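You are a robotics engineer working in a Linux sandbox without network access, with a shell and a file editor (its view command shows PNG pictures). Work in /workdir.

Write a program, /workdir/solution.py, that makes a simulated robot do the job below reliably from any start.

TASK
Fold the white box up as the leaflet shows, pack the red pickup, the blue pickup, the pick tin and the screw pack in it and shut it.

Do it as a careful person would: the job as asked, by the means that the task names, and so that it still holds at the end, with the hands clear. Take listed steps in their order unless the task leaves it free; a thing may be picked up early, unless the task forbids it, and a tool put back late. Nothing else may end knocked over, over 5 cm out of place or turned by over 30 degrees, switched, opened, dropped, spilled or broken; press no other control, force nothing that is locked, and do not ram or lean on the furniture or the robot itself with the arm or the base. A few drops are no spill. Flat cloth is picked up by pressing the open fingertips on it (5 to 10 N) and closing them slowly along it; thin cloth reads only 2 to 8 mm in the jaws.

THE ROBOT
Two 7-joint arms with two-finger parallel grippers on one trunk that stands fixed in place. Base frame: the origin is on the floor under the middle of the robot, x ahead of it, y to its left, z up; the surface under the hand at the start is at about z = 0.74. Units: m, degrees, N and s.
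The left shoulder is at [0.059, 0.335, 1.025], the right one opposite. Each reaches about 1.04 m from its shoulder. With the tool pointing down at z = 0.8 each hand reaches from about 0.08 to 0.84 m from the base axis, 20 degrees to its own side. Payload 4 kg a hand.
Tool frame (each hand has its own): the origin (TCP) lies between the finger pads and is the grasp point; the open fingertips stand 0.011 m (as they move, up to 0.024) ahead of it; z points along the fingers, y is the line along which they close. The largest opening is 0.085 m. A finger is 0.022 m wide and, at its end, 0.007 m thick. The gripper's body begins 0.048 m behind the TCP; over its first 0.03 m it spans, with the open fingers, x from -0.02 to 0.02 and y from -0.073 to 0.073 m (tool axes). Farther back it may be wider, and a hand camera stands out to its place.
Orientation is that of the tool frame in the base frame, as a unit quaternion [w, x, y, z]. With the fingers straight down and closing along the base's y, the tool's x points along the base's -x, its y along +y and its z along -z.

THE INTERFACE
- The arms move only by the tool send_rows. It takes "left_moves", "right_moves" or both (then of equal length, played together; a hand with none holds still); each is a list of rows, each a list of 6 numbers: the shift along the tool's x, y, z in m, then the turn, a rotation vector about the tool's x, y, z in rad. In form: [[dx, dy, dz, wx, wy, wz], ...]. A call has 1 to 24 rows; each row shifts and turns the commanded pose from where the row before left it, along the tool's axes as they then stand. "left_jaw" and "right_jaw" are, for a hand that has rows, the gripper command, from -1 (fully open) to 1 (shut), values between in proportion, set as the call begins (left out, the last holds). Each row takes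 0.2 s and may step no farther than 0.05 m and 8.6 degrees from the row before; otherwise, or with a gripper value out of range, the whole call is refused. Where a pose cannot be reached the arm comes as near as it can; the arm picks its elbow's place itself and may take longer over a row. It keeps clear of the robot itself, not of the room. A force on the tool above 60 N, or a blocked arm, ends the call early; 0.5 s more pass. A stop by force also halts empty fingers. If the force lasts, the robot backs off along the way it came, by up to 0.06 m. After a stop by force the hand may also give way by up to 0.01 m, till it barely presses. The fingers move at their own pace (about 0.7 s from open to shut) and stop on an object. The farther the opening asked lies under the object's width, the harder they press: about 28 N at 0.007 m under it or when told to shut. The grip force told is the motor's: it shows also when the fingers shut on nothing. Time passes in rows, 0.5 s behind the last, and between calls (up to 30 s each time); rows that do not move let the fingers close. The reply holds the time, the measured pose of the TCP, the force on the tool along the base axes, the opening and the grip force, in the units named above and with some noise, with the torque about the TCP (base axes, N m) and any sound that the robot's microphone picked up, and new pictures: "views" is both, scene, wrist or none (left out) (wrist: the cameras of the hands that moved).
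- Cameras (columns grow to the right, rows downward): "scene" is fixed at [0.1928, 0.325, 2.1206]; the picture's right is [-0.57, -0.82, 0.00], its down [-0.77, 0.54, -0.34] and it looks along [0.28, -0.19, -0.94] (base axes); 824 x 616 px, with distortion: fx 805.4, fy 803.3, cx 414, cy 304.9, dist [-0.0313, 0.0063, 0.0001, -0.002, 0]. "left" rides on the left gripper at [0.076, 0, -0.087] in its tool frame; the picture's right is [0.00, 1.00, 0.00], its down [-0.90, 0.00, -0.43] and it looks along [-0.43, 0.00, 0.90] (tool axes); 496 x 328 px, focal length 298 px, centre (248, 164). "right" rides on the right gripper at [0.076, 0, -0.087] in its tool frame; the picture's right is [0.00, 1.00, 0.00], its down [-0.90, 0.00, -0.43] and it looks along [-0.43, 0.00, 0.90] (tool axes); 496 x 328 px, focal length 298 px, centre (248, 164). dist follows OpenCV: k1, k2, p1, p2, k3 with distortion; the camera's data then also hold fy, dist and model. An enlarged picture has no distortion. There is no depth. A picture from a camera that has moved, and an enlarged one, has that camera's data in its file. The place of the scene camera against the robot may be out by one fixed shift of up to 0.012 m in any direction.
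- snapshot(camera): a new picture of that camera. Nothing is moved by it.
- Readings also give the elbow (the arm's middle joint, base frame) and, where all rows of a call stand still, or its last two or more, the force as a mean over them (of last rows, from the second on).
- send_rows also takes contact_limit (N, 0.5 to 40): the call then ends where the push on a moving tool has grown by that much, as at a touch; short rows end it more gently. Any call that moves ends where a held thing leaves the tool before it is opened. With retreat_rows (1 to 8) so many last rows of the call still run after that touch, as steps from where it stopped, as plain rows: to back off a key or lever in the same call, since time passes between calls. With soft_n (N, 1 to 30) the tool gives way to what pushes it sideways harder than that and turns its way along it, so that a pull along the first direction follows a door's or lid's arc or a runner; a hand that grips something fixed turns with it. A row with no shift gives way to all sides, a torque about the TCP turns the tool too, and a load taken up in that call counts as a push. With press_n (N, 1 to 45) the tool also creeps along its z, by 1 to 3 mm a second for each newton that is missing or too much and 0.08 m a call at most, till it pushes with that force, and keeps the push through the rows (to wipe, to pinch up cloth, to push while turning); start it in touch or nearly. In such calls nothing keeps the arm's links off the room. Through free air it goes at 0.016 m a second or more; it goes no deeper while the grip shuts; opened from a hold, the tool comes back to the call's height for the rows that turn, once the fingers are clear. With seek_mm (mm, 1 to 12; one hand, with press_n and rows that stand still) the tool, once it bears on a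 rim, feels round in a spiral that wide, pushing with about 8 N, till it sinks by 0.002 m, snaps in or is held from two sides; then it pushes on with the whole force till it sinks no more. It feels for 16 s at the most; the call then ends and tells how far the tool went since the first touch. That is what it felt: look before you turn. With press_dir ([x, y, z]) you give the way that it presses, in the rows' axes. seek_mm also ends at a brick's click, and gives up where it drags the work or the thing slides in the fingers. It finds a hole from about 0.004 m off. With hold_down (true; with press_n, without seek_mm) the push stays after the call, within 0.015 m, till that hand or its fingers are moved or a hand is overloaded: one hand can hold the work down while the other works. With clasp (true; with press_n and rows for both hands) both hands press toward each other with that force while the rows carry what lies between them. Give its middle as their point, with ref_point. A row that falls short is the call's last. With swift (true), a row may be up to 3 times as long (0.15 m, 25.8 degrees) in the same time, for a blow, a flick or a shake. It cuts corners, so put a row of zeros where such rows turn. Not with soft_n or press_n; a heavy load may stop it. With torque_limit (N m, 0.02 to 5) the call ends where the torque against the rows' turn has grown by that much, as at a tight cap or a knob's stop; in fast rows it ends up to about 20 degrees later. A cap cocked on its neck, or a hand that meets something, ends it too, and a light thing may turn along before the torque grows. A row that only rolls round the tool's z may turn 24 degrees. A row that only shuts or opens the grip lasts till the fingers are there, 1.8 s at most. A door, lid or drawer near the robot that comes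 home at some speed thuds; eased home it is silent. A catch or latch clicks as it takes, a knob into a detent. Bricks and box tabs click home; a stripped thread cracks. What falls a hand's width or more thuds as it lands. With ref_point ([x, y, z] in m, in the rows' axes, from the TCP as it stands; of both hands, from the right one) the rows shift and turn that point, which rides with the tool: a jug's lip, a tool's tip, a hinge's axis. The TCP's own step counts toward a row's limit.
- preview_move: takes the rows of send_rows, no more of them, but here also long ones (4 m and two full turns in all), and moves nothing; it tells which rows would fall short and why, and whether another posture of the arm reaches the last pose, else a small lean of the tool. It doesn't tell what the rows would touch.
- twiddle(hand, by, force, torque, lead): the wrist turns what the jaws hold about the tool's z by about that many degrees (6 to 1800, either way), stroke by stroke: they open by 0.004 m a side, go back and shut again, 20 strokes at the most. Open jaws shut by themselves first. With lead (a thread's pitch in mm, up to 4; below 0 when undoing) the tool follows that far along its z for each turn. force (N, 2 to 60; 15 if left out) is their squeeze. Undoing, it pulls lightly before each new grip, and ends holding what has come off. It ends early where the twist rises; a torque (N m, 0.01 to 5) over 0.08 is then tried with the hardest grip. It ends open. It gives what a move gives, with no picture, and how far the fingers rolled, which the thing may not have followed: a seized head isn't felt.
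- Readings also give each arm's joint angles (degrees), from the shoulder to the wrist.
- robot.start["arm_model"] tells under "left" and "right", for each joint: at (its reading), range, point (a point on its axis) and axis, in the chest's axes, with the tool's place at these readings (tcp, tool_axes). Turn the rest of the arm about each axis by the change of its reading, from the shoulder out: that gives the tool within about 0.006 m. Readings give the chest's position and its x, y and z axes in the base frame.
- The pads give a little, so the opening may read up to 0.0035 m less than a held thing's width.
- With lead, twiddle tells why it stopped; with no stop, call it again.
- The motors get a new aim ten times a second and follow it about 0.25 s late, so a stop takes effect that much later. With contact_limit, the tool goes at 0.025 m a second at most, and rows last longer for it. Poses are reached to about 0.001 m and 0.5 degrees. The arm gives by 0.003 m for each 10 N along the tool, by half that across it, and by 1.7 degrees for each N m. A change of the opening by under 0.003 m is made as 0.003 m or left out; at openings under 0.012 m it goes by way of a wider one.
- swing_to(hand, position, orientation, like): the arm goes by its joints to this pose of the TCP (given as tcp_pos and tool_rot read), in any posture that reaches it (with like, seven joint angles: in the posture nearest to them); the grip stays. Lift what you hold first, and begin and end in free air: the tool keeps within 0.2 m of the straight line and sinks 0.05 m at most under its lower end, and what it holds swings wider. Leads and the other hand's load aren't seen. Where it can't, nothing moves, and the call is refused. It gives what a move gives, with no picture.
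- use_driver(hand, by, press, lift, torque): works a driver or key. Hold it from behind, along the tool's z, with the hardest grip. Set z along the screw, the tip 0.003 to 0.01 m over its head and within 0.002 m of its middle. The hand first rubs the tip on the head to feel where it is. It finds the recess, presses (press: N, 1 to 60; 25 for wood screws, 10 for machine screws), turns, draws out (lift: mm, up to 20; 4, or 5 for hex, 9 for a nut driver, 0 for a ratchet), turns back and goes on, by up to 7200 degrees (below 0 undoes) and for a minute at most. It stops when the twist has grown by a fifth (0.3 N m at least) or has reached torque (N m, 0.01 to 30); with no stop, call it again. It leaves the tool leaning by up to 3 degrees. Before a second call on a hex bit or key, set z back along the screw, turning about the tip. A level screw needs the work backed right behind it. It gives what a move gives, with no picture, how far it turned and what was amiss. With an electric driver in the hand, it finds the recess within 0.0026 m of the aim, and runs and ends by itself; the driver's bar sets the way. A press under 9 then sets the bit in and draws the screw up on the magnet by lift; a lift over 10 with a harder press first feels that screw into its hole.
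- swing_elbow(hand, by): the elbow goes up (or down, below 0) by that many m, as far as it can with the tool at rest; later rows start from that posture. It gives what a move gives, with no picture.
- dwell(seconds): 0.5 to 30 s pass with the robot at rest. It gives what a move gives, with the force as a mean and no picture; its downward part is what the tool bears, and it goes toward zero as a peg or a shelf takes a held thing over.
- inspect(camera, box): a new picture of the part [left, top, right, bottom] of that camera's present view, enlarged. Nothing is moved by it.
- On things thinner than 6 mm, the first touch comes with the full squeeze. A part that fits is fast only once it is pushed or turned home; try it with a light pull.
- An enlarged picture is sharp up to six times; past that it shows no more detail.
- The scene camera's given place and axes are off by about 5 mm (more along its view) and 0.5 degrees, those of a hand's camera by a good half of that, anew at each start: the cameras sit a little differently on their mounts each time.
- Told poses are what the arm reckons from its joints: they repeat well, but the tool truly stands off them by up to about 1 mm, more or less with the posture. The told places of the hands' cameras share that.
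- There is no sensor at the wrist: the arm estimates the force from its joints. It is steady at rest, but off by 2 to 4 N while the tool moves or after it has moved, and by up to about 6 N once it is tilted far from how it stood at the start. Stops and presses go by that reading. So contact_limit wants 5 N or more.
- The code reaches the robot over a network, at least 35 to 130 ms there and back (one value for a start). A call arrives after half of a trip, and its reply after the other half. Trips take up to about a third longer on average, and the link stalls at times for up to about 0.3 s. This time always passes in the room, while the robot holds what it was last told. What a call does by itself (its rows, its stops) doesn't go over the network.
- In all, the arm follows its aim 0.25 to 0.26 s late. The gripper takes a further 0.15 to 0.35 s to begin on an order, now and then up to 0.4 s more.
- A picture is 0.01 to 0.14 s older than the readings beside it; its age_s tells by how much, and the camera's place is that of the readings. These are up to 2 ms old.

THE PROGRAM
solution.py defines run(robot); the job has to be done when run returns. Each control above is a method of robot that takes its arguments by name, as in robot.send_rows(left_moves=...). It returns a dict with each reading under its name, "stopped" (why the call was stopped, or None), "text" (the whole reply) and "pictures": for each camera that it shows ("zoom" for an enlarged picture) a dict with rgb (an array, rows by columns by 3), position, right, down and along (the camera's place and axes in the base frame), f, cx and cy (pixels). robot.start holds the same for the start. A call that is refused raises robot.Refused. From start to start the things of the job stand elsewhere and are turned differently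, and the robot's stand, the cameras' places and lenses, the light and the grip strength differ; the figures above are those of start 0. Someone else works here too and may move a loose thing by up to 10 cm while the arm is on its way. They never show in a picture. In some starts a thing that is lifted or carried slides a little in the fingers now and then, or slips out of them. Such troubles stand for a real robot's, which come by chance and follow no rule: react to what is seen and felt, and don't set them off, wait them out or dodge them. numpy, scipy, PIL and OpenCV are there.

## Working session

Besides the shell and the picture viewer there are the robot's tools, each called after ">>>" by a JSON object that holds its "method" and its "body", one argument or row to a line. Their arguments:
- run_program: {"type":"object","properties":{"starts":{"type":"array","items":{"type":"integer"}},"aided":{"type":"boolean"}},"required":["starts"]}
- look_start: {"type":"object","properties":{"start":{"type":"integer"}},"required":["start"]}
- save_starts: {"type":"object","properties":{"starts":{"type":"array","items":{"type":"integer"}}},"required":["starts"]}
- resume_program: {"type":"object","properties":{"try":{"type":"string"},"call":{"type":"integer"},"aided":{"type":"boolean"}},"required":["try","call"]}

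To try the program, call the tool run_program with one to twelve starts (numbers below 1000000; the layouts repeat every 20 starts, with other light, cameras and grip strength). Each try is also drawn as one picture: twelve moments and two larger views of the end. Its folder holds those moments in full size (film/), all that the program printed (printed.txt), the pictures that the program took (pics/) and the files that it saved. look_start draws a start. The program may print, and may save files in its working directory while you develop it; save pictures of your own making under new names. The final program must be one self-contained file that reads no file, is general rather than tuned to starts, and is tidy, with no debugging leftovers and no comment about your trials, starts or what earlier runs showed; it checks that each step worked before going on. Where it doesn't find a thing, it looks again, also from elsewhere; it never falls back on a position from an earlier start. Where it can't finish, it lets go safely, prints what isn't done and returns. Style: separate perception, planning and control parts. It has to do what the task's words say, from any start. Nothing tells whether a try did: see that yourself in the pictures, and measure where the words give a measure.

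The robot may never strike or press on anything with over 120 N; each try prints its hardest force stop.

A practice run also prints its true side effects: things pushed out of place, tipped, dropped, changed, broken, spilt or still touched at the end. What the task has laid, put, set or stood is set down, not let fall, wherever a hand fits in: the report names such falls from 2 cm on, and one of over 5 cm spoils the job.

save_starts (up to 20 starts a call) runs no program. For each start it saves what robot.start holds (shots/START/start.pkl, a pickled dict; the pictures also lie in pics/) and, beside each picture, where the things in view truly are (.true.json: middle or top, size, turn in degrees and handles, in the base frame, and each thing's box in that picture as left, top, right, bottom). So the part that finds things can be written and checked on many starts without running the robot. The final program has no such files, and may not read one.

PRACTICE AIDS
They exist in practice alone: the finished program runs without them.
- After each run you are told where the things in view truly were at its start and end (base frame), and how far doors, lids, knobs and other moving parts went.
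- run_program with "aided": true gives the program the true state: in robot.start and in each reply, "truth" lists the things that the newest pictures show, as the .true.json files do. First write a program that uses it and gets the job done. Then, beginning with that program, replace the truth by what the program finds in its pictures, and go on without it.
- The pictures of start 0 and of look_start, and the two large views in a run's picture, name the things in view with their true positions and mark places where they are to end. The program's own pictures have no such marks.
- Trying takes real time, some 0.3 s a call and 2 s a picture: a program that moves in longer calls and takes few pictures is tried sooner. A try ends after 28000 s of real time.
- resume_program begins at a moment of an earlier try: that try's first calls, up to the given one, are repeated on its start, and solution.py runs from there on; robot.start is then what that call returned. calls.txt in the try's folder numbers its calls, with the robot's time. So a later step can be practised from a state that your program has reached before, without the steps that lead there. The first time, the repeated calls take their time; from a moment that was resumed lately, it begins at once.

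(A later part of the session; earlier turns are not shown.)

```bash
cd /workdir && cat src/p3_control.py src/aid.py
```

```text
# --------------------------------------------------------------------------------------------
# Control: moving the arms
# --------------------------------------------------------------------------------------------

class Arms:
    """Sends tool paths to the robot. Poses are given in `frame`, which is a pose on the bench."""

    MOST_ROWS = 24
    MOST_TURN = 8.0

    def __init__(self, robot):
        self.robot = robot
        self.reading = robot.start
        self.frame = np.eye(4)
        self.aims = {hand: tool_pose(self.reading, hand) for hand in HANDS}
        self.models = {hand: ArmModel(robot.start, hand) for hand in HANDS}
        self.clicks = 0

    def aim(self, hand):
        return inv(self.frame) @ self.aims[hand]

    def tip(self, hand):
        return apply(inv(self.frame) @ tool_pose(self.reading, hand), (0, 0, TIP))

    def width(self, hand):
        return self.reading[f'{hand}_width'] * 1000

    def force(self, hand):
        return self.frame[:3, :3].T @ self.reading[f'{hand}_wrist_force']

    def squeeze(self, hand):
        return self.reading[f'{hand}_finger_force']

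    def take(self, reading):
        self.reading = reading
        self.clicks += sum(line.count('click') for line in reading['text'].splitlines() if 'heard' in line)

    def wait(self, seconds):
        self.take(self.robot.dwell(seconds=seconds))

    def grip(self, hand, opening):
        self.move({hand: [self.aim(hand)] * 2}, openings={hand: opening})

    def nudge(self, hand, x=0, y=0, z=0, **options):
        return self.move({hand: shift(x, y, z) @ self.aim(hand)}, **options)

    def withdraw(self, hand, distance):
        self.move({hand: backed_off(self.aim(hand), distance)}, step=20)

    def move(self, paths, step=40, openings=None, touch=None):
        """Follow a pose or a list of poses with each hand named. True if it ended at a touch of `touch` N."""
        paths = {hand: [self.frame @ frame for frame in np.reshape(path, (-1, 4, 4))] for hand, path in paths.items()}
        rows = self._rows(paths, step)
        if not self._hands_clear(rows, openings or {}):
            raise Trouble('the hands would run into each other')
        return self._play(rows, openings or {}, touch)

    def travel(self, goals, height, openings=None):
        """Go to these poses through the air, one hand after the other, with the fingertips at `height` or above."""
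        openings = openings or {}
        paths = {hand: transit(hand, self.aims[hand], self.frame @ goal, height) for hand, goal in goals.items()}
        for order in (list(paths), list(paths)[::-1]):
            plan = {hand: [self.aims[hand]] * (len(paths[hand]) * place) + paths[hand] for place, hand in enumerate(order)}
            if self._hands_clear(self._rows(plan, 45), openings, 10):
                break
        else:
            raise Trouble("the hands are in each other's way")
        for hand in order:
            jaws = {hand: openings[hand]} if hand in openings else {}
            path = paths[hand]
            if hand == 'left':
                if norm(path[0][:3, 3] - self.aims[hand][:3, 3]) > 1:
                    self._play(self._rows({hand: path[:1]}, 45), {}, None)
                self._swing(hand, path[1:-1])
                path = path[-1:]
            self._play(self._rows({hand: path}, 45), jaws, None)

    def _swing(self, hand, path):
        """Go by the joints with the elbow up; left to itself, it strays toward the wall beside the bench."""
        way, swing = difference(self.aims[hand], path[-1])
        stride = 1 if norm(way) > 300 or norm(swing) > 1.7 else 2 if norm(way) > 150 or norm(swing) > 0.6 else 4
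        joints = np.array(self.reading[f'{hand}_joint angles'])
        for index, frame in enumerate(path, 1):
            joints = self.models[hand].upright_posture(frame, joints)
            if index % stride == 0:
                x, y, z, w = Rotation.from_matrix(frame[:3, :3]).as_quat()
                self.take(self.robot.swing_to(hand=hand, position=((frame[:3, 3] + (0, 0, BENCH_HEIGHT)) / 1000).tolist(),
                                              orientation=[w, x, y, z], like=joints.tolist()))
                if self.reading['stopped']:
                    self._resume_from_stop({}, 0)
                    raise Trouble(f"the arm was stopped ({self.reading['stopped']})")
                self.aims[hand] = frame

    def _rows(self, paths, step):
        """Both hands' paths cut into equally many short steps, beginning with their present aims."""
        rows = {hand: [self.aims[hand]] for hand in paths}
        for index in range(max(map(len, paths.values()))):
            legs = {hand: (rows[hand][-1], path[min(index, len(path) - 1)]) for hand, path in paths.items()}
            count = max(max(norm(way) / step, np.degrees(norm(swing)) / self.MOST_TURN)
                        for way, swing in (difference(*leg) for leg in legs.values()))
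            count = max(1, int(np.ceil(count - 1e-6)))
            for hand, leg in legs.items():
                rows[hand] += [blend(*leg, (k + 1) / count) for k in range(count)]
        return rows

    def _hands_clear(self, rows, openings, margin=-3):
        count = len(next(iter(rows.values())))
        gaps = []
        for index in sorted({0, *range(count - 1, 0, -max(1, count // 16))}):
            state = [(rows[hand][index] if hand in rows else tool_pose(self.reading, hand),
                      openings.get(hand, self.width(hand))) for hand in HANDS]
            gaps.append(hand_gap(*state[0], *state[1]))
        return min(gaps) >= min(margin, gaps[0] - 3, max(gaps[-1], 0) - 3)

    def _play(self, rows, openings, touch):
        count = len(next(iter(rows.values()))) - 1
        done = 0
        while done < count:
            last = min(count, done + self.MOST_ROWS)
            call = {f'{hand}_jaw': float(np.clip(1 - 2 * opening / FULL_OPENING, -1, 1)) for hand, opening in openings.items()}
            for hand, frames in rows.items():
                frames = [self.aims[hand]] + frames[done + 1:last + 1]
                call[f'{hand}_moves'] = [np.concatenate(difference(a, b)) * (1e-3, 1e-3, 1e-3, 1, 1, 1)
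                                         for a, b in zip(frames, frames[1:])]
                call[f'{hand}_moves'] = np.array(call[f'{hand}_moves']).tolist()
            if touch:
                call['contact_limit'] = touch
            self.take(self.robot.send_rows(**call))
            reason = self.reading['stopped']
            if not reason:
                self.aims.update({hand: frames[last] for hand, frames in rows.items()})
                self._check_tracking(rows)
                done = last
                continue
            number = re.search(r'row (\d+)', reason)
            done = min(last, done + int(number.group(1))) if number else last
            self._resume_from_stop(rows, done)
            if 'held thing' in reason:
                continue
            if touch and 'changed' in reason:
                return True
            raise Trouble(f'the arm was stopped ({reason})')
        return False

    def _resume_from_stop(self, rows, row):
        """A stop takes both hands' aims back to about where the hands are."""
        for hand in HANDS:
            here = tool_pose(self.reading, hand)
            if hand in rows:
                start, end = rows[hand][row - 1:row + 1]
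                way = end[:3, 3] - start[:3, 3]
                if norm(way) > 0.1:
                    here = blend(start, end, (here[:3, 3] - start[:3, 3]) @ way / (way @ way))
            self.aims[hand] = here

    def _check_tracking(self, hands):
        for hand in hands:
            way, swing = difference(self.aims[hand], tool_pose(self.reading, hand))
            if norm(way) > 30 or np.degrees(norm(swing)) > 7:
                self.aims[hand] = tool_pose(self.reading, hand)
                raise Trouble(f'the {hand} hand cannot follow its path')

    def touch_down(self, hand, depth):
        """Lower the fingertips till they touch something; their height then, or None."""
        return self.tip(hand)[2] if self.nudge(hand, z=-depth, step=2, touch=6) else None

    def press_down(self, hand, contact, force):
        """Push on what the fingers touch at the pose `contact`; the push stays till the hand is moved."""
        depth = force / 4.5
        for _ in range(2):
            self.move({hand: shift(z=-depth) @ contact}, step=4)
            depth = np.clip(depth * force / max(self.force(hand)[2], 6), 3, 24)
        self.move({hand: shift(z=-depth) @ contact}, step=4)

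    def lift_off(self, hand, height=45):
        self.nudge(hand, z=height, step=10)
        self.aims[hand] = tool_pose(self.reading, hand)


# ---------------- development overlay ----------------
import pickle, builtins, sys, traceback, time, copy
np.set_printoptions(suppress=True, linewidth=220, precision=1)
def log(*a):
    with open('log.txt','a') as f: builtins.print(*a,file=f)
TN={'near_side':'left side','far_side':'right side','near_front_ear':'left front ear','far_front_ear':'right front ear','near_back_ear':'left back ear','far_back_ear':'right back ear',
    'front':'front wall','top':'wall top','inner':'inner wall','back':'back wall','lid':'lid','flap':'lid flap','near_wing':'left lid wing','far_wing':'right lid wing'}
SHORT=dict(zip(TN,'ns fs nfe ffe nbe fbe fr top in bk lid fl nw fw'.split()))
fmt=lambda v:'['+' '.join(f'{x:.1f}' for x in v)+']'
fm0=lambda v:'['+' '.join(f'{x:.0f}' for x in v)+']'
class Spy:
    def __init__(s,robot): s.robot=robot; s.start=robot.start; s.Refused=robot.Refused; s.truth={}; s.fresh={}; s.n=N0; s.note(robot.start)
    def note(s,r):
        if r.get('truth'): s.fresh={t['name']:t for t in r['truth']}; s.truth.update(s.fresh)
    def __getattr__(s,name):
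        f=getattr(s.robot,name)
        def call(**k):
            r=f(**k); s.n+=1; s.note(r); return r
        return call
    def angles(s): return {k:s.fresh['white box '+v]['now'] for k,v in TN.items() if 'white box '+v in s.fresh}
    def frame(s):
        b=s.truth['white box']; A=[(0,0)]; B=[b['centre'][:2]]; ang={k:s.truth['white box '+v]['now'] for k,v in TN.items() if 'white box '+v in s.truth}
        for k,v in TN.items():
            t=s.fresh.get('white box '+v)
            if t and 'white box' in s.fresh and (k in('near_side','far_side','front','back') or (k in('lid','flap') and abs(ang['back'])<2)): A.append(PANELS[k].pivot[:2]); B.append(t['pivot'][:2])
        A=np.array(A,float); B=np.array(B)*1000; a=A-A.mean(0); c=B-B.mean(0)
        yaw=b['yaw'] if len(A)<3 else np.clip(np.degrees(np.arctan2((a[:,0]*c[:,1]-a[:,1]*c[:,0]).sum(),(a*c).sum())),b['yaw']-.5,b['yaw']+.5)
        return level_pose(*(B.mean(0)-rz(yaw)[:2,:2]@A.mean(0)),yaw)
def caller():
    f=sys._getframe()
    while f and not (isinstance(f.f_locals.get('self'),Job) and f.f_code.co_name not in('view','look','measure','hold_floor')): f=f.f_back
    return f'{f.f_code.co_name}:{f.f_lineno}' if f else ''
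_play=Arms._play
def play(s,rows,openings,touch):
    try: return _play(s,rows,openings,touch)
    finally:
        r=s.reading; out=[]
        for h in rows:
            e=s.tip(h)-apply(s.aim(h),(0,0,TIP)); q=r[h+'_joint angles']
            out.append(f"{h[0]} {fmt(s.tip(h))} e{fm0(e)} F{fm0(s.force(h))} w{s.width(h):.0f}"+(f" g{s.squeeze(h):.0f}" if s.squeeze(h)>3 and s.width(h)>1 else '')+f" s{stretch(h,s.aims[h]):.0f} J{q[2]:.0f},{q[5]:.0f},{q[6]:.0f}"+(f" E{r['left_elbow'][1]:.2f}" if h=='left' else ''))
        ang=s.robot.angles() if hasattr(s.robot,'angles') else {}
        old=getattr(s,'ang',{}); ch={k:v for k,v in ang.items() if abs(v-old.get(k,0))>2.5}; s.ang={**old,**ch}
        log(s.robot.n,caller(),' | '.join(out),'STOP '+re.sub(r'stopped in|the force on the tool','',r['stopped'])[:70] if r['stopped'] else '',*[l[:60] for l in r['text'].split('\n') if 'heard' in l],*[f'{SHORT[k]}={v:.0f}' for k,v in ch.items()])
Arms._play=play
_sw=Arms._swing
def sw(s,hand,path):
    t=s.reading['time_s']; _sw(s,hand,path); r=s.reading
    if VERBOSE: log(s.robot.n,'swing',fm0(r[hand+'_joint angles']),f"E{r['left_elbow'][1]:.2f} {r['time_s']-t:.1f}s")
Arms._swing=sw; VERBOSE=True
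_hg=hand_gap; GAPS=[]
def hand_gap(*a): GAPS.append(_hg(*a)); return GAPS[-1]
_hc=Arms._hands_clear
def hc(s,*a):
    GAPS.clear(); r=_hc(s,*a)
    if not r or min(GAPS)<3: log('  GAP',caller(),r,fm0(GAPS))
    return r
Arms._hands_clear=hc
_view=Job.view; RECORD=[]
def view(s,hand):
    v=_view(s,hand); v.tag=f'{s.robot.n:03d}_{caller().split(":")[0]}'; v.hand=hand; v.truth=s.robot.fresh
    v.reading={k:x for k,x in s.arms.reading.items() if k not in('pictures','truth')}
    pic=dict(v.picture); pic['rgb']=cv2.imencode('.png',pic['rgb'])[1]
    ok='white box' in s.robot.fresh
    with open('views.pkl','ab') as f: pickle.dump(dict(tag=v.tag,hand=hand,picture=pic,reading=v.reading,truth=v.truth,frame=s.robot.frame() if ok else None,angles=s.robot.angles(),
        guess=None if s.carton is None else (s.carton.frame,dict(s.carton.angles)),mount=s.cameras[hand].mount,wood=s.cameras[hand].wood),f)
    return v
Job.view=view
def state(s): return ' '.join(f'{SHORT[k]}={v:.0f}' for k,v in s.items() if abs(v)>2.5)
def pstr(F): return fmt([*F[:2,3],yaw_of(F)])
_fit=Job.fit
def fit(s,views,hinges):
    before=s.carton.frame; known='white box' in s.robot.fresh
    if not TRUTH:
        r=_fit(s,views,hinges)
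        log('  FIT',views[0].tag,'moved',pstr(inv(before)@s.carton.frame),' '.join(f'{SHORT[k]}={s.carton.angles[k]:.0f}' for k in hinges),*(['err',pstr(inv(s.robot.frame())@s.carton.frame),'true',state(s.robot.angles())] if known else []))
        return r
    if known: s.carton.frame=s.robot.frame()
    s.carton.angles.update(s.robot.angles())
    log('  FIT',views[0].tag,pstr(s.carton.frame),'moved',pstr(inv(before)@s.carton.frame),state(s.carton.angles)); return True
Job.fit=fit
if TRUTH:
    def calibrate(s,views): s.carton.frame=s.robot.frame()
    Job.calibrate=calibrate
for _n in('choose_folding_site','choose_packing_site','choose_parking'):
    def _w(f=globals()[_n],n=_n):
        def g(*a):
            r=f(*a); log('  PLAN',n,*((pstr(r[0]),r[1],'from',pstr(a[1]),'front',a[0].front,'wall',a[0].wall) if isinstance(r,tuple) else (pstr(r),))); return r
        return g
    globals()[_n]=_w()
def run(robot):
    spy=Spy(robot); job=Job(spy); t0=time.time()
    if RESUME:
        job.cameras,job.bench,job.carton,job.items,job.arms.frame,job.arms.aims=RESUME
        job.cameras={h:Camera.__new__(Camera) for h in HANDS}
        for h in HANDS: job.cameras[h].__dict__=RESUME[0][h]
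        job.bench=Bench.__new__(Bench); job.bench.__dict__=RESUME[1]; job.carton=Carton(None); job.carton.__dict__=RESUME[2]
    else:
        pickle.dump({k:v for k,v in robot.start.items() if k!='pictures'}|{'pictures':{h:robot.start['pictures'][h] for h in HANDS}},open('start.pkl','wb'))
    for i,(name,step) in enumerate(job.steps()):
        if i<FIRST or i>LAST: continue
        log('STEP',i,name,'call',spy.n,f't={job.arms.reading["time_s"]:.0f} real={time.time()-t0:.0f}')
        if job.bench: pickle.dump((spy.n,({h:c.__dict__ for h,c in job.cameras.items()},job.bench.__dict__,job.carton.__dict__,job.items,job.arms.frame,job.arms.aims)),open(f'state{i}.pkl','wb'))
        try: step()
        except Exception as e:
            log('FAIL',i,repr(e)[:300],[(f.name,f.lineno) for f in traceback.extract_tb(e.__traceback__)][1:-1]); builtins.print('FAIL',i,repr(e)[:200])
            if not isinstance(e,Trouble): log(traceback.format_exc()[-900:])
            break
    else: builtins.print('DONE')
    log('END call',spy.n,f't={job.arms.reading["time_s"]:.0f} real={time.time()-t0:.0f}',state(spy.angles()))
```

```bash
cd /workdir && cat src/p4_job.py
```

```text
# --------------------------------------------------------------------------------------------
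# Control: the job, step by step
# --------------------------------------------------------------------------------------------

SHUT = 0.0
ATTEMPTS = 3
CREASE_TIME = 5.0   # a fold keeps more of its angle when it is held for a few seconds
LOOK_SPIN = {'left': 180, 'right': -90}
PARKED = {'left': tool((-20, 220, 260), attitude(180)), 'right': tool((-30, -230, 180), attitude(-90))}


class Job:
    def __init__(self, robot):
        self.robot = robot
        self.arms = Arms(robot)
        self.cameras = {hand: Camera(robot.start['pictures'][hand]['rgb']) for hand in HANDS}
        self.bench = None
        self.carton = None
        self.items = {}     # the things still on the bench, with their poses
        self.held = None

    def steps(self):
        return [
            ('find the box and the things', self.survey),
            ('lay the blank out with room around it', self.make_room),
            ('fold the sides up', self.fold_sides),
            ('fold the front ears in', self.fold_front_ears),
            ('raise the front wall and lock the inner wall', self.fold_front),
            ('fold the back ears in', self.fold_back_ears),
            ('raise the back wall and fold the wings and the tuck flap', self.fold_lid),
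            ('pack the things', self.pack),
            ('shut the lid', self.shut),
        ]

    # Looking

    def view(self, hand):
        self.arms.wait(0.5)
        picture = self.robot.snapshot(camera=hand)['pictures'][hand]
        return View(self.cameras[hand], picture, self.arms.reading)

    def look(self, hand, target, distance, spin=None, tilt=0, height=200, others=None):
        goal = look_pose(target, distance, LOOK_SPIN[hand] if spin is None else spin, tilt)
        self.arms.travel({hand: goal, **(others or {})}, height, {hand: FULL_OPENING})
        return self.view(hand)

    def measure(self, hand, hinges=(), target=(0, 40, 0), distance=370, height=110, others=None):
        """Look at the box and update its pose and these hinges' angles."""
        view = self.look(hand, target, distance, height=height, others=others)
        self.fit([view], hinges)
        self.arms.frame = self.carton.frame
        return view

    def fit(self, views, hinges):
        fit_carton(self.carton, views, hinges)

    def achieve(self, action, done, failure):
        """Do something till it is done, a few times at most."""
        for attempt in range(ATTEMPTS):
            action(attempt)
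            if done():
                return
        raise Trouble(failure)

    def angle(self, name):
        return self.carton.angles[name]

    def survey(self):
        arms = self.arms
        views = [View(self.cameras[hand], self.robot.start['pictures'][hand], self.robot.start) for hand in HANDS]
        stations = [
            {'left': look_pose((520, 240, 0), 470, 0, 22), 'right': look_pose((590, -150, 0), 490, 0, 28)},
            {'left': look_pose((400, 290, 0), 450, 180), 'right': look_pose((400, -130, 0), 450, -180)},
        ]
        for goals in stations:
            arms.travel(goals, 280, dict.fromkeys(HANDS, FULL_OPENING))
            views += [self.view(hand) for hand in HANDS]
        blank = find_blank(views)
        if blank is None:
            raise Trouble('the blank is not to be seen')
        self.carton = Carton(blank)
        arms.frame = level_pose(*apply(blank, (0, 60, 0))[:2], 0)
        views.append(self.look('left', (0, 0, 0), 380, 90, height=250, others={'right': look_pose((0, -380, 0), 400, -180)}))
        views.append(self.view('right'))
        views.append(self.look('right', (-20, -150, 0), 380, -90, height=250, others={'left': look_pose((-20, 150, 0), 400, 180)}))
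        views.append(self.view('left'))
        self.calibrate(views)
        for name in ITEMS:
            sightings = [frame for frame in (find_item(view, name) for view in views) if frame is not None]
            self.items[name] = sightings[-1] if sightings else self.search(name)
        self.bench = Bench(views, self.carton.frame, self.items)

    def calibrate(self, views):
        calibrate_cameras(self.carton, views)

    def search(self, name):
        """Look for a thing from several places over the bench."""
        self.arms.frame = np.eye(4)
        for x, y, tilt in ((480, -120, 10), (700, -120, 30), (380, -250, 0), (540, 60, 25), (650, -300, 30)):
            frame = find_item(self.look('right', (x, y, 0), 420, -40, tilt, height=220), name)
            if frame is not None:
                return frame
        raise Trouble(f'the {name} is not to be seen')

    # Making room

    def make_room(self):
        site, in_way = choose_folding_site(self.bench, self.carton.frame, self.items)
        self.arms.frame = self.carton.frame
        if in_way:
            self.arms.travel({'left': PARKED['left']}, 200)
        for name in in_way:
            tray = apply(site @ shift(y=-70), TRAY_RIM)
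            self.put_aside(name, [swept_by_blank(self.carton.frame, site), tray])
        self.arms.frame = site
        self.measure('left', others={'right': PARKED['right']}, height=180)

        def arrived():
            way, swing = difference(site, self.carton.frame)
            return norm(way) < 7 and np.degrees(norm(swing)) < 2.5

        if not arrived():
            self.achieve(lambda attempt: self.drag_blank(site, 14 + 6 * attempt), arrived, 'the blank does not slide')

    def drag_blank(self, site, force):
        arms = self.arms
        contact = tool((0, DRAG_SPOT, 3), attitude(180), FULL_OPENING)
        arms.travel({'left': shift(z=10) @ contact}, 60)
        arms.press_down('left', contact, force)
        grip = arms.aim('left')
        arms.move({'left': [inv(arms.frame) @ frame @ grip for frame in slide_path(arms.frame, site)]}, step=8)
        arms.nudge('left', z=20, step=5)
        self.carton.frame = arms.frame = site
        self.measure('left')

    # Leaflet steps 2 to 5

    def fold_sides(self):
        for end, worker in (('near', 'right'), ('far', 'left')):
            name = f'{end}_side'
            self.achieve(lambda attempt: self.fold_side(end, worker, 13 + 3 * attempt),
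                         lambda: self.angle(name) > 62, f'the {end} side does not stay up')

    def fold_side(self, end, worker, squeeze):
        arms, sign, holder = self.arms, ENDS[end], OTHER[worker]
        spot = (-sign * 38, -sign * 22)
        edge = SIDE_HINGE + SIDE_HEIGHT + HALF_FINGER - 1
        arms.travel({worker: side_finger(sign, edge + 7, 8), holder: hold_pose(holder, spot, 8)}, 110, dict.fromkeys(HANDS, SHUT))
        z = arms.touch_down(worker, 14)
        z = 0 if z is None else z
        arms.press_down(holder, hold_pose(holder, spot), 36)
        if self.angle(f'{end}_side') < 12:
            held = arms.aim(holder)
            arms.move({worker: [side_arc(sign, edge, z, 0, 0), side_arc(sign, edge, z, 0, squeeze)],
                       holder: [held, shift(x=sign * 8) @ held]}, step=3)
            edge = sign * arms.tip(worker)[0]
            arms.move({worker: [side_arc(sign, edge, z, angle, squeeze) for angle in (*range(5, 41, 5), *[40] * 8)]}, step=3)
            arms.move({worker: [side_arc(sign, edge, z, 40, -6), side_finger(sign, edge + 6, z + 25),
                                side_finger(sign, edge + 6, z + 2)], holder: held}, step=10)
        arms.move({worker: side_sweep(sign, z, range(15, 46, 10))}, step=5)
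        arms.move({worker: side_sweep(sign, z, range(57, 148, 10))}, step=7)
        arms.wait(CREASE_TIME)
        arms.move({worker: side_sweep(sign, z, (120, 100)) + [side_finger(sign, 118, 38), side_finger(sign, 118, 70)]}, step=10)
        arms.lift_off(holder)
        self.carton.angles[f'{end}_side'] = 78
        self.measure('left', ('near_side', 'far_side'), others={'right': tool((-35, -150, 110), HOLD_ATTITUDE['right'])})

    def hold_floor(self):
        self.arms.press_down('left', hold_pose('left', (0, 50)), 30)

    def fold_front_ears(self):
        self.arms.travel({'left': hold_pose('left', (0, 50), 8)}, 110, {'left': SHUT})
        self.hold_floor()
        self.fold_ears(['near_front_ear', 'far_front_ear'], 'right', 140, (0, -40, 0))

    def fold_ears(self, names, hand, overfold, target):
        def action(attempt):
            for name in names:
                if self.angle(name) < 66:
                    self.fold_ear(name, hand, overfold + 6 * attempt)
            self.measure(hand, (*names, 'near_side', 'far_side'), target, 330)

        self.achieve(action, lambda: min(map(self.angle, names)) >= 66, 'an ear does not stay folded in')

    def fold_ear(self, name, hand, overfold):
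        end = name.split('_')[0]
        rotation = attitude(0, 20, -120) if hand == 'right' else attitude(180, 20, 90 + 30 * ENDS[end])
        side = min(self.angle(f'{end}_side') + 2, 90)
        self.arms.travel({hand: ear_finger(name, side, -5, rotation, 5)}, 75, {hand: SHUT})
        self.arms.move({hand: [ear_finger(name, side, angle, rotation) for angle in np.linspace(0, overfold, 15)]}, step=8)
        self.arms.wait(CREASE_TIME)
        back = [ear_finger(name, side, angle, rotation) for angle in np.linspace(overfold - 15, 65, 5)]
        self.arms.move({hand: back + [shift(z=40) @ back[-1]]}, step=12)
        self.carton.angles[name] = 82

    def fold_front(self):
        self.achieve(lambda attempt: self.raise_front(attempt), lambda: self.angle('front') > 30, 'the front wall does not rise')
        self.achieve(lambda attempt: self.roll_inner_wall(), lambda: self.angle('front') > 80, 'the inner wall does not roll over')
        self.arms.clicks = 0
        self.achieve(lambda attempt: self.lock_tabs(attempt), lambda: self.arms.clicks >= 2, 'the tabs do not click home')

    def raise_front(self, attempt):
        arms = self.arms
        arms.travel({'right': front_arc(7, 0, -5.5)}, 90, {'right': SHUT})
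        z = arms.touch_down('right', 13)
        z = 0.5 if z is None else z + 0.3
        self.hold_floor()
        more = 2 * attempt
        arms.move({'right': [front_arc(z, 0, -5.5), front_arc(z, 0, 8 + more)]}, step=3)
        stages = ((5, 9), (10, 9), (15, 9), (20, 9), (25, 12), (30, 16), *[(35, 20)] * 9)
        arms.move({'right': [front_arc(z, angle, squeeze + more) for angle, squeeze in stages]}, step=4)
        arms.move({'right': [front_arc(z, 35, -10), front_finger(-195, 40, 20), front_finger(-190, 15, 35)]}, step=10)
        arms.move({'right': [front_sweep(9, 35, 95), front_sweep(9, 35)]}, step=5)
        arms.move({'right': [front_sweep(angle, np.interp(angle, (20, 100), (35, 20))) for angle in np.linspace(15, 107, 24)]}, step=7)
        arms.wait(4)
        arms.move({'right': [front_sweep(angle, 25) for angle in range(100, 49, -10)] + [front_finger(-175, 80, 25)]}, step=20)
        self.carton.angles.update(front=45, top=26, inner=5)
        self.measure('right', ('front', 'top'), (0, -60, 0), 340, height=130)

    def roll_inner_wall(self):
        arms = self.arms
        arms.travel({'right': roller(-160, 80, ROLL_OPENING, 25)}, 130, {'right': ROLL_OPENING})
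        path = roll_path()
        arms.move({'right': [roller(-140, 76, ROLL_OPENING, 25)] + path[:3]}, step=6)
        arms.move({'right': path[3:]}, step=4)
        for opening, z in ((36, 26), (28, 22), (20, 20), (14, 18)):
            arms.move({'right': [roller(FRONT_HINGE + opening, z, opening)] * 3}, step=4, openings={'right': opening})
        arms.move({'right': [roller(FRONT_HINGE + 12, 18, 10)] * 5}, step=4, openings={'right': SHUT})
        arms.grip('right', 40)
        arms.move({'right': tool((0, -73, 75), attitude())}, step=20)
        self.carton.angles.update(front=90, top=75, inner=105, near_side=89, far_side=89, near_front_ear=90, far_front_ear=90)
        self.measure('right', ('front',), (0, -40, 0), 330)

    def lock_tabs(self, attempt):
        arms = self.arms
        for x in ((0,), (-45, 45), (0,))[attempt]:
            arms.travel({'right': tool((x, -73, 56), attitude(-90))}, 75, {'right': SHUT})
            for z in (45, 41, 38):
                arms.move({'right': tool((x, -73, z), attitude(-90))}, step=3)
                if arms.clicks >= 2 or arms.force('right')[2] > 25:
                    break
            arms.move({'right': tool((x, -73, 75), attitude(-90))}, step=10)
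        self.carton.angles.update(top=80, inner=100)

    # Leaflet steps 6 to 8

    def fold_back_ears(self):
        arms = self.arms
        arms.lift_off('left')
        self.measure('left', others={'right': backed_off(TRAY_GRIP, 110)})
        arms.move({'right': [backed_off(TRAY_GRIP, 50), TRAY_GRIP, TRAY_GRIP]}, step=20, openings={'right': 30})
        arms.grip('right', SHUT)
        if not 1 < arms.width('right') < 6:
            raise Trouble('the right hand has no hold on the tray')
        site = choose_packing_site(self.bench, self.carton.frame, self.items)
        arms.move({'right': inv(arms.frame) @ site @ TRAY_GRIP}, step=10)
        self.carton.frame = arms.frame = site
        self.measure('left')
        self.fold_ears(['far_back_ear', 'near_back_ear'], 'left', 150, (0, 70, 0))

    def fold_lid(self):
        for name in PINCHES:
            self.achieve(lambda attempt: self.fold_lid_part(name, 4 * attempt),
                         lambda: self.angle(name) > 42 and self.angle('back') > 26, f'the {name} does not stay folded')
        self.arms.grip('right', 25)
        self.arms.withdraw('right', 70)

    def fold_lid_part(self, name, more):
        arms = self.arms
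        pinch = self.pinch_lid(name)
        if self.angle('back') < 26:
            arms.move({'left': folded('back', back=90) @ pinch}, step=10)
            arms.wait(3)
        if name == 'flap':
            stages = [(80 - angle * 30 / 108, angle) for angle in np.linspace(0, 108 + more, 19)]
            release = [(50, angle) for angle in range(108, 59, -8)]
        else:
            stages = [(86, angle) for angle in np.linspace(0, 104 + more, 14)]
            release = [(86 - (104 - angle) / 2, angle) for angle in range(104, 55, -8)]
        arms.move({'left': [folded(name, back=back, **{name: angle}) @ pinch for back, angle in stages]}, step=15)
        arms.wait(3)
        arms.move({'left': [folded(name, back=back, **{name: angle}) @ pinch for back, angle in release]}, step=15)
        arms.grip('left', 30)
        arms.withdraw('left', 60)
        self.carton.angles.update({'back': 38, name: 57})
        self.measure('left', ('back', name), (0, 120, 0), 430, height=230)

    def pinch_lid(self, name):
        """Scoop the lid up by the top edge of one of its flaps and pinch that; returns the pinch."""
        arms = self.arms
        tilt = 10 if self.angle('back') < 15 else 0
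        start = self.angle('back') - (3 if tilt else 8)
        grip = arms.aim('right')
        if tilt:
            arms.move({'right': [tray_tilt(start, share * tilt) @ grip for share in (0.25, 0.5, 0.75, 1)]}, step=5)
        behind = scoop_pose(name, start, tilt, 12)
        arms.travel({'left': backed_off(behind, 50)}, 190, {'left': SCOOP_OPENING})
        arms.move({'left': behind}, step=25)
        rise = np.linspace(start, 70, int((70 - start) / 6) + 2)
        arms.move({'left': [scoop_pose(name, back, tilt) for back in rise] + [folded('back', back=79) @ pinch_pose(name)],
                   'right': [tray_tilt(back, tilt) @ grip for back in rise]}, step=20)
        arms.grip('left', SHUT)
        return pinch_pose(name)

    # Packing

    def obstacles(self, but):
        """Distance maps of all that the fingers must keep off, each with its height."""
        maps = [(self.bench.room, 40), (self.bench.headroom, 280)]
        maps += [(item_distance(name, frame), 30) for name, frame in self.items.items() if name != but]
        if self.angle('front') > 45:
            for outline, height in ((patch(-88, 88, -78, 78), 60), (patch(-110, 110, 78, 250), 200)):
                maps.append((BENCH.distance(BENCH.drawn([apply(self.carton.frame, raised(outline))])), height))
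        return maps

    def pick(self, name):
        """Take a thing off the bench with the right hand; returns the grasp, or None if it is not held."""
        arms, kind = self.arms, ITEMS[name]
        arms.frame = np.eye(4)
        for _ in range(4):
            grasp = choose_grasp(name, self.items[name], self.obstacles(name))
            arms.travel({'right': backed_off(grasp_pose(name, grasp, grasp.item), 75)}, 90, {'right': FULL_OPENING})
            seen = find_item(self.view('right'), name, self.items[name][:3, 3])
            if seen is None:
                self.items[name] = self.search(name)
                continue
            if kind.length == kind.width:
                seen[:3, :3] = self.items[name][:3, :3]
            moved = norm(seen[:2, 3] - self.items[name][:2, 3])
            self.items[name] = seen
            if moved < 15:
                break
        else:
            raise Trouble(f'the {name} is not where it was seen')
        grasp = choose_grasp(name, self.items[name], self.obstacles(name))
        target = grasp_pose(name, grasp, grasp.item)
        arms.travel({'right': backed_off(target, 28)}, 30, {'right': grasp.opening})
        if not arms.move({'right': target}, step=5, touch=8):
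            arms.grip('right', kind.width - 5)
            arms.move({'right': shift(z=30) @ grasp_pose(name, grasp, grasp.item, roll=False)}, step=10)
            if self.holding():
                self.held = name
                return grasp
        arms.grip('right', grasp.opening)
        arms.withdraw('right', 50)
        return None

    def holding(self):
        return self.arms.squeeze('right') > 4

    def carry(self, name, grasp, target, floor, height):
        """Take the held thing to `target` and set it down on a floor at that height; True if it got there."""
        arms = self.arms
        place = shift(z=floor) @ grasp_pose(name, grasp, target, roll=False)
        arms.travel({'right': shift(z=height - floor) @ place}, height)
        arrived = self.holding()
        if arrived:
            arms.move({'right': shift(z=25) @ place}, step=15)
            arms.move({'right': shift(z=-1) @ place}, step=5, touch=7)
            arms.grip('right', ITEMS[name].width + 6)
        self.held = None
        arms.nudge('right', z=85, step=20)
        return arrived

    def put_aside(self, name, keep_clear):
        for _ in range(ATTEMPTS + 1):
            grasp = self.pick(name)
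            if grasp is None:
                continue
            spot = choose_parking(self.bench, name, self.items, keep_clear)
            spot = min((spot, spot @ pose(rz(180))), key=lambda frame: abs(wrapped(yaw_of(frame) - yaw_of(grasp.item))))
            if self.carry(name, grasp, spot, 0, 40):
                self.items[name] = spot
                return
        raise Trouble(f'the {name} cannot be moved aside')

    def pack(self):
        self.measure('left', ('back',), (0, 100, 0), 430, height=230, others={'right': PARKED['right']})
        self.arms.travel({'left': PARKED['left']}, 250)
        for name in ITEMS:
            for _ in range(ATTEMPTS + 1):
                if self.pack_item(name):
                    break
            else:
                raise Trouble(f'the {name} is not in the box')

    def pack_item(self, name):
        grasp = choose_grasp(name, self.items[name], self.obstacles(name))
        if not np.allclose(grasp.rotation, DOWN):
            self.put_aside(name, [apply(self.carton.frame, np.r_[TRAY_RIM * 1.3, LID_RIM])])
        grasp = self.pick(name)
        if grasp is None:
            return False
        place = self.carton.frame @ level_pose(*ITEMS[name].place)
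        if not self.carry(name, grasp, place, 3, 68):
            return False
        self.arms.frame = self.carton.frame
        view = self.measure('right', (), (0, -10, 0), 300)
        if find_item(view, name, place[:3, 3], 80) is None:
            return False
        del self.items[name]
        return True

    # Leaflet step 9

    def shut(self):
        self.lead_wings_in()
        self.tuck_flap()

    def lead_wings_in(self):
        arms = self.arms
        start = self.angle('back') - 12
        arms.travel({'left': shift(z=70) @ lid_raiser(start, 12), 'right': front_stop(-86)}, 190, {'left': LID_OPENING, 'right': SHUT})
        arms.move({'left': lid_raiser(start, 12), 'right': front_stop(-78.5)}, step=20)
        arms.move({'left': [lid_raiser(swing) for swing in (*np.linspace(start, 90, 14), 95, 102, 110, 116)]}, step=20)
        arms.move({'left': lid_clasp(116, 112), 'right': shift(-20, -32, 38) @ front_stop(-78.5)}, step=20)
        arms.move({'right': [tool((-130, -80, 110), attitude(-45, 25, -120)), wing_finger(116, 114)]})
        arms.move({'left': lid_clasp(116, 78), 'right': wing_finger(116, 79)}, step=5)
        lowering = range(120, 157, 4)
        arms.move({'left': [lid_clasp(swing, 78) for swing in lowering], 'right': [wing_finger(swing, 79) for swing in lowering]}, step=8)
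        arms.move({'left': lid_clasp(156, 95), 'right': wing_finger(156, 95)}, step=5)
        arms.move({'left': lid_clasp(131, 100), 'right': shift(z=80) @ wing_finger(156, 110)})
        self.carton.angles.update(back=90, lid=65, near_wing=90, far_wing=90)
        self.measure('right', ('flap',), (0, -30, 0), 350, height=170, others={'left': back_stop(130, 120)})

    def tuck_flap(self):
        arms = self.arms
        arms.travel({'left': back_stop(90), 'right': backed_off(tucker(155, 50), 20)}, 150, {'left': SHUT, 'right': TUCK_OPENING})
        arms.move({'left': back_stop(77.5), 'right': tucker(155, 50)}, step=10)
        arms.move({'right': [tucker(155, flap) for flap in np.linspace(60, TUCK_ANGLE, 8)]}, step=5)
        arms.move({'right': [tucker(swing, TUCK_ANGLE) for swing in (160, 164, 168)]}, step=4)
        arms.move({'right': [backed_off(tucker(168, 95), distance) for distance in (6, 40)]}, step=10)
        arms.move({'right': lid_presser(168, 25)}, openings={'right': SHUT})
        arms.move({'right': [lid_presser(swing) for swing in (168, 174, 178, 181)]}, step=4)
        arms.wait(2)
        arms.move({'right': lid_presser(181, 80), 'left': back_stop(110, 120)}, step=20)
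        self.carton.angles.update(lid=90, flap=88)
        self.measure('right', (), (0, -30, 0), 330, height=150, others={'left': PARKED['left']})


def run(robot):
    job = Job(robot)
    steps = job.steps()
    for index, (_, step) in enumerate(steps):
        try:
            step()
        except (Trouble, robot.Refused) as trouble:
            print(f'Stopped: {trouble}. Not done:', '; '.join(name for name, _ in steps[index:]))
            return
    print('The box is folded, packed and shut.')
```

```bash
cd /workdir && ./pr 044 . 230 | sed -n '/STEP 3/,$p' | grep -v swing | head -90; ls runs | tail -30
```

```text
STEP 3 fold the front ears in call 104 t=212 real=161
107 fold_front_ears:1201 l [-0.6 50.1 17.0] e[-1 0 -1] F[1 -1 3] w0 s460 J-5,49,144 E0.42 
108 fold_front_ears:1202 l [0.3 50.3 9.3] e[0 0 7] F[-4 -1 15] w0 s461 J-6,48,145 E0.42 
109 fold_front_ears:1202 l [0.3 50.2 9.2] e[0 0 13] F[-6 1 28] w0 s461 J-6,48,145 E0.42 
110 fold_front_ears:1202 l [0.4 50.2 9.2] e[0 0 14] F[-6 1 28] w0 s461 J-6,48,145 E0.42 
111 fold_ear:1218 r [-110.9 -111.4 25.2] e[1 0 0] F[0 0 0] w0 s394 J-66,47,57 
112 fold_ear:1219 r [-52.2 -52.3 34.0] e[1 1 0] F[2 0 -0] w0 s478 J-66,50,72  nfe=135
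114 fold_ear:1222 r [-60.7 -103.3 73.2] e[0 0 0] F[-1 0 -1] w0 s444 J-71,51,74  ns=75 nfe=79
115 fold_ear:1218 r [117.6 -109.7 22.9] e[0 1 -1] F[-0 0 1] w0 s574 J-70,56,106 
116 fold_ear:1219 r [55.3 -50.8 32.8] e[0 0 -1] F[-1 0 0] w0 s557 J-68,55,94  ffe=137
118 fold_ear:1222 r [61.5 -103.9 72.7] e[-0 1 -0] F[2 -0 -2] w0 s537 J-72,57,98  fs=75 ffe=79
119 action:1210 r [0.0 -60.2 196.9] e[0 1 -0] F[-0 1 1] w85 s565 J-70,57,23 
  FIT 121_action [505.8 151.1 -2.0] moved [1.6 -1.4 -0.4] ns=75 nfe=79 fs=75 ffe=79
STEP 4 raise the front wall and lock the inner wall call 121 t=265 real=212
122 raise_front:1233 r [-0.7 -191.9 6.8] e[-1 1 -0] F[-1 0 -1] w0 s532 J-52,59,15 
123 raise_front:1234 r [0.2 -192.3 0.2] e[0 1 0] F[-1 -1 -1] w0 s531 J-52,58,15 STOP  row 7 (right hand):  changed by as much as was asked; the commanded p
124 raise_front:1236 l [0.5 50.7 9.0] e[1 1 6] F[-4 3 15] w0 s464 J-5,49,145 E0.41 
125 raise_front:1236 l [0.6 50.6 8.8] e[1 1 13] F[-7 5 29] w0 s464 J-5,49,145 E0.42 
126 raise_front:1236 l [0.6 50.5 8.8] e[1 0 13] F[-7 5 29] w0 s464 J-5,49,145 E0.42 
127 raise_front:1238 r [0.5 -188.8 0.5] e[0 -9 0] F[-3 -15 4] w0 s539 J-51,60,15 
129 raise_front:1240 r [0.8 -155.6 49.9] e[1 -3 4] F[-1 -6 6] w0 s561 J-53,65,17  top=57 in=14
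130 raise_front:1241 r [0.2 -198.7 9.1] e[0 0 0] F[-0 1 1] w0 s444 J-63,27,30  top=27 in=-1
131 raise_front:1242 r [-0.4 -167.1 7.7] e[-0 0 -0] F[-1 -1 -0] w0 s453 J-61,25,27  top=30
133 raise_front:1243 r [-0.1 -62.6 77.4] e[-0 -0 0] F[2 -2 0] w0 s549 J-61,49,18  nfe=91 ffe=91 fr=82 top=48 in=7
135 raise_front:1245 r [-0.4 -184.7 74.9] e[-0 0 -0] F[0 1 1] w0 s473 J-66,41,26  nfe=79 fr=45 top=28 in=1
136 raise_front:1247 r [-0.2 -79.7 207.0] e[-0 1 -0] F[-2 -1 -3] w85 s558 J-72,58,23  ffe=79
  FIT 138_raise_front [508.6 150.2 -2.0] moved [2.9 -0.8 0.1] fr=45 top=26 ns=74 nfe=79 fs=74 ffe=79
139 roll_inner_wall:1251 r [-0.1 -180.6 62.7] e[-0 1 -1] F[-1 1 1] w46 s475 J-83,56,102 
140 roll_inner_wall:1253 r [0.0 -101.1 77.9] e[0 1 1] F[-1 -0 2] w46 s528 J-81,62,98  nfe=84 ffe=84 fr=74 top=35
142 roll_inner_wall:1254 r [-0.0 -65.5 28.1] e[-0 2 2] F[1 -0 2] w46 s617 J-70,80,100  ns=89 fs=89 nfe=93 ffe=93 fr=90 top=91 in=34
143 roll_inner_wall:1256 r [-0.3 -60.8 23.4] e[-0 1 2] F[1 -1 4] w37 s620 J-70,79,100  nfe=90 ffe=90 top=97
144 roll_inner_wall:1256 r [-0.1 -63.9 20.9] e[-0 2 3] F[1 -1 5] w30 g4 s617 J-70,79,100  in=46
145 roll_inner_wall:1256 r [-0.4 -68.2 18.4] e[-0 2 2] F[2 -0 4] w22 g5 s614 J-69,79,99  in=61
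146 roll_inner_wall:1256 r [-0.5 -68.9 18.5] e[-1 4 4] F[1 3 6] w21 g16 s611 J-70,78,99  in=65
147 roll_inner_wall:1257 r [-0.5 -69.1 18.6] e[-0 4 4] F[1 2 6] w20 g24 s611 J-70,78,99  top=93 in=68
148 roll_inner_wall:1258 r [-0.7 -68.9 19.3] e[-1 4 5] F[-0 0 2] w40 s611 J-70,77,99  fr=88 top=86 in=58
149 roll_inner_wall:1259 r [0.2 -71.4 75.8] e[0 2 1] F[0 1 -0] w40 s620 J-71,83,102  ns=79 fs=79 nfe=79 ffe=79 fr=51 top=55 in=37
150 roll_inner_wall:1261 r [0.5 -59.6 197.1] e[0 1 0] F[-1 0 -1] w85 s566 J-73,59,21 
  FIT 152_roll_inner_wall [509.2 149.5 -2.3] moved [0.6 -0.6 -0.3] fr=51 top=75 in=37 ns=79 nfe=79 fs=79 ffe=79
153 roll_inner_wall:1251 r [-0.2 -180.0 63.0] e[-0 1 -0] F[1 0 1] w46 s474 J-84,57,102 
154 roll_inner_wall:1253 r [-0.3 -100.9 77.8] e[-0 1 0] F[-1 -0 -1] w46 s527 J-81,62,98 
156 roll_inner_wall:1254 r [1.6 -68.0 30.0] e[2 -1 4] F[1 -3 4] w52 g3 s616 J-71,80,99  ns=89 fs=89 nfe=106 ffe=106 fr=58 top=74 in=44
157 roll_inner_wall:1256 r [1.2 -60.1 25.5] e[1 2 4] F[2 0 4] w41 g4 s620 J-71,80,100  nfe=109 ffe=109 fr=66
158 roll_inner_wall:1256 r [1.1 -60.4 25.2] e[1 6 7] F[3 5 8] w38 g5 s616 J-71,79,100  nfe=102 ffe=102 fr=63 top=70 in=48
159 roll_inner_wall:1256 r [1.0 -62.4 24.9] e[1 8 8] F[2 8 9] w38 g6 s613 J-71,79,100  nfe=89 ffe=90 top=67 in=52
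160 roll_inner_wall:1256 r [0.9 -62.9 24.1] e[1 10 9] F[3 11 11] w38 g6 s611 J-71,79,100 
161 roll_inner_wall:1257 r [1.0 -64.2 23.7] e[1 9 9] F[2 9 11] w38 g7 s611 J-71,79,100  fr=60
162 roll_inner_wall:1258 r [0.6 -63.0 27.6] e[1 10 13] F[-0 1 2] w46 s611 J-71,79,99  ffe=87 fr=55
163 roll_inner_wall:1259 r [-0.3 -72.1 75.6] e[-0 1 1] F[-1 -2 -0] w40 s620 J-72,83,101  ns=79 fs=79 nfe=79 ffe=79 fr=48 top=55 in=37
164 roll_inner_wall:1261 r [0.3 -59.1 197.8] e[0 2 1] F[-1 1 -0] w85 s565 J-73,59,21 
  FIT 166_roll_inner_wall [509.2 148.5 -2.3] moved [0.0 -1.0 0.0] fr=48 top=75 in=37 ns=79 nfe=79 fs=79 ffe=79
167 roll_inner_wall:1251 r [0.6 -180.1 62.8] e[1 1 -1] F[0 -1 0] w46 s473 J-84,57,101 
168 roll_inner_wall:1253 r [-0.2 -101.0 78.3] e[-0 1 1] F[1 -0 0] w46 s527 J-82,63,97 
170 roll_inner_wall:1254 r [1.3 -68.3 31.7] e[1 -1 5] F[-0 -6 7] w52 g4 s616 J-71,81,99  ns=89 fs=89 nfe=114 ffe=114 fr=55 top=74 in=44
171 roll_inner_wall:1256 r [1.3 -60.1 26.2] e[1 2 5] F[-0 -2 6] w41 g3 s619 J-71,80,100  nfe=111 ffe=112 fr=65
172 roll_inner_wall:1256 r [1.3 -60.0 25.6] e[1 6 8] F[1 4 7] w36 g5 s616 J-71,80,99  nfe=105 ffe=106 fr=62 top=70 in=47
173 roll_inner_wall:1256 r [1.3 -62.5 24.9] e[1 7 8] F[1 7 9] w36 g6 s613 J-71,79,99  nfe=88 ffe=88 top=66 in=53
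174 roll_inner_wall:1256 r [1.4 -62.7 24.4] e[1 10 10] F[2 10 11] w37 g6 s610 J-71,79,99 
175 roll_inner_wall:1257 r [1.0 -64.0 24.4] e[1 9 10] F[1 8 11] w37 g6 s610 J-71,79,99  fr=59
176 roll_inner_wall:1258 r [0.9 -62.6 28.2] e[1 10 14] F[0 -0 3] w46 s610 J-71,79,99  fr=52
177 roll_inner_wall:1259 r [0.4 -71.7 75.6] e[0 1 1] F[1 1 -0] w41 s619 J-72,83,101  ns=79 fs=79 nfe=79 ffe=79 fr=48 top=55 in=37
178 roll_inner_wall:1261 r [0.9 -59.3 197.8] e[1 2 1] F[-1 -0 -0] w85 s565 J-74,59,21 
  FIT 180_roll_inner_wall [509.2 148.3 -2.3] moved [0.0 -0.2 0.0] fr=48 top=75 in=37 ns=79 nfe=79 fs=79 ffe=79
FAIL 4 Trouble('the inner wall does not roll over') [('fold_front', 1227)]
END call 180 t=410 real=369 ns=79 fs=79 nfe=79 ffe=79 fr=48 in=37
015_start2
016_start2
017_start2
018_start2
019_start2
020_start2
021_start2
022_start2
023_start2
024_start2
025_start2
026_start2
027_start2
028_start2
029_start2
030_start2
031_start2
032_start2
033_start2
034_start2
035_start2
036_start2
037_start2
038_start2
039_start2
040_start2
041_start2
042_start2
043_start2
044_start2
```

```bash
cd /workdir && cat runs/025_start2/log.txt | cut -c1-230 | tail -40; cat dev/e_front.py
```

```text
1 rel r [-0.3 -183.9 75.4] e[-0.3 1.1 0.0] 0.1d F[0.1 -0.1 -0.8] w0.0  front wall=45 wall top=26 inner wall=5 left side=75 left front ear=79
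2 pre r [-0.7 -160.0 58.5] e[-0.7 1.4 -0.8] 0.3d F[0.8 0.3 0.2] w46.0  front wall=45 wall top=26 inner wall=5 left side=75 left front ear=79
3 raise r [-0.9 -101.1 77.8] e[-0.9 1.2 0.4] 0.5d F[0.3 -1.9 -1.3] w46.0  front wall=74 wall top=32 inner wall=7 left side=75 left front ear=84
4 (80, 38, 8, 39, 46, 15) r [-0.3 -85.8 77.0] e[-0.3 1.0 0.1] 0.6d F[-0.7 -0.1 1.1] w46.0  front wall=82 wall top=36 inner wall=8 left side=75 left front ear=87
5 (88, 40, 8, 39, 46, 10) r [-0.4 -73.1 76.0] e[-0.4 1.3 0.7] 0.7d F[0.8 -1.7 0.1] w46.0  front wall=90 wall top=37 inner wall=9 left side=75 left front ear=98
6 (88, 55, 12, 39, 46, 5) r [-0.5 -63.5 68.3] e[-0.5 1.8 1.7] 0.5d F[0.5 -2.5 1.5] w46.4  front wall=94 wall top=45 inner wall=13 left side=77 left front ear=107
7 (88, 70, 14, 38, 46, 0) r [-0.4 -58.6 60.3] e[-0.4 2.6 3.8] 0.5d F[-0.4 -1.3 5.0] w46.8  front wall=93 wall top=54 inner wall=19 left side=80 left front ear=110
8 (88, 80, 14, 37, 46, 0) r [-0.3 -56.2 55.3] e[-0.3 4.5 6.5] 0.7d F[-0.6 1.1 8.9] w47.5  front wall=93 wall top=55 inner wall=25 left side=81 left front ear=111
9 (88, 85, 22, 36, 46, 0) r [-0.2 -55.8 47.0] e[-0.2 5.9 7.0] 1.0d F[-0.6 1.9 9.9] w48.0  front wall=92 wall top=57 inner wall=36 left side=85 left front ear=109
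10 (88, 85, 34, 36, 46, 0) r [-0.4 -61.4 33.6] e[-0.4 2.0 1.0] 0.5d F[-0.1 -1.8 3.0] w46.8  front wall=90 wall top=65 inner wall=53 left side=86 left front ear=93
11 (88, 85, 46, 35, 46, 0) r [-0.3 -64.5 29.2] e[-0.3 2.9 2.9] 0.6d F[1.0 -1.6 4.3] w46.8  front wall=91 wall top=66 inner wall=61 left side=87 left front ear=94
    {'wall top': 65.7, 'inner wall': 60.6, 'front wall': 90.6, 'back wall': 0.0, 'left front ear': 93.9, 'right back ear': -1.1, 'left back ear': -0.7, 'right side': 86.7, 'left side': 86.7, 'lid': -0.0} [([0.508, 0.146, 0.741], -
14 w36 r [-0.5 -60.4 23.2] e[-0.5 1.6 1.9] 0.3d F[0.5 -1.9 2.4] w36.0  front wall=91 wall top=71 inner wall=63 left side=88 left front ear=93
15 w28 r [-0.7 -65.5 19.1] e[-0.7 0.5 1.1] 0.5d F[0.3 -2.5 0.9] w27.6  front wall=89 wall top=74 inner wall=76 left side=88 left front ear=91
16 w20 r [-0.9 -69.6 17.0] e[-0.9 0.4 0.5] 0.3d F[-1.8 -2.4 0.3] w18.7  front wall=89 wall top=72 inner wall=92 left side=88 left front ear=90
17 w14 r [-1.3 -71.5 16.0] e[-1.3 1.5 1.3] 0.2d F[-0.7 -0.5 -1.3] w14.9 stopped in row 3 (right hand): the held thing left the tool; the comma front wall=89 wall top=73 inner wall=98 left side=88 left front ear=90
18 shut r [-0.1 -71.8 16.1] e[-0.1 1.2 1.4] 0.2d F[0.4 -2.5 -0.7] w9.2  front wall=90 wall top=72 inner wall=109 left side=88 left front ear=90
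    {'wall top': 71.6, 'inner wall': 108.6, 'front wall': 90.0, 'back wall': -0.0, 'left front ear': 89.6, 'right back ear': -1.1, 'left back ear': -0.7, 'right side': 88.4, 'left side': 88.4, 'lid': -0.0} [([0.508, 0.148, 0.741],
20 open r [-0.2 -71.8 16.2] e[-0.2 1.2 1.5] 0.2d F[-0.1 0.6 -1.5] w40.4  front wall=90 wall top=71 inner wall=108 left side=88 left front ear=90
    {'wall top': 70.8, 'inner wall': 107.9, 'front wall': 89.8, 'back wall': 0.0, 'left front ear': 89.6, 'right back ear': -1.1, 'left back ear': -0.7, 'right side': 88.4, 'left side': 88.4, 'lid': -0.0} [([0.508, 0.148, 0.741], 
def run(robot):
    b=Bot(robot); b.watch=['front wall','wall top','inner wall','left side','left front ear','right front ear']
    b.true_box()
    K=lambda y,z,l:b.at((0,y,z),ori(-90,l,-90),off=(11,0))
    pol=lambda a,r,l:K(-76.5-r*cosd(a),1.5+r*sind(a),l)
    b.go(right=[pol(a,83,25) for a in range(100,49,-10)]+[K(-175,80,25)],step=0.02,tag='rel')
    def F(y,z,w,l): return b.at((0,y,z),ori(0,l,-90),tip=tiplen(w)-0.0035,off=(0,w/2+3.5))
    def Q(f,t,i,r,w,l):
        p,m=chain(f,t,i,r); p=p-m*5
        return F(p[1],p[2],w,l)
    W=46
    b.go(right=[F(-150,80,W,25),F(-140,76,W,25)],rj=jaw(W),tag='pre')
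    b.go(right=[Q(48,24,3,39,W,25),Q(60,30,5,39,W,25),Q(72,34,6,39,W,20)],step=0.006,tag='raise')
    for s in ((80,38,8,39,W,15),(88,40,8,39,W,10),(88,55,12,39,W,5),(88,70,14,38,W,0),(88,80,14,37,W,0),(88,85,22,36,W,0),(88,85,34,36,W,0),(88,85,46,35,W,0)):
        b.go(right=Q(*s),step=0.004,tag=str(s))
    b.look('a',c=(0,-60,30),half=0.16)
    for w,z in((36,26),(28,22),(20,20),(14,18)):
        b.go(right=[F(-80+w+3.5,z,w,0)]*3,rj=jaw(w),step=0.004,tag=f'w{w}')
    b.go(right=[F(-78+10+3.5,18,10,0)]*5,rj=1,step=0.004,tag='shut')
    b.look('b',c=(0,-60,30),half=0.16)
    b.go(right=[b.cmd['right']]*5,rj=jaw(40),tag='open')
    b.look('c',c=(0,-60,30),half=0.16)
```

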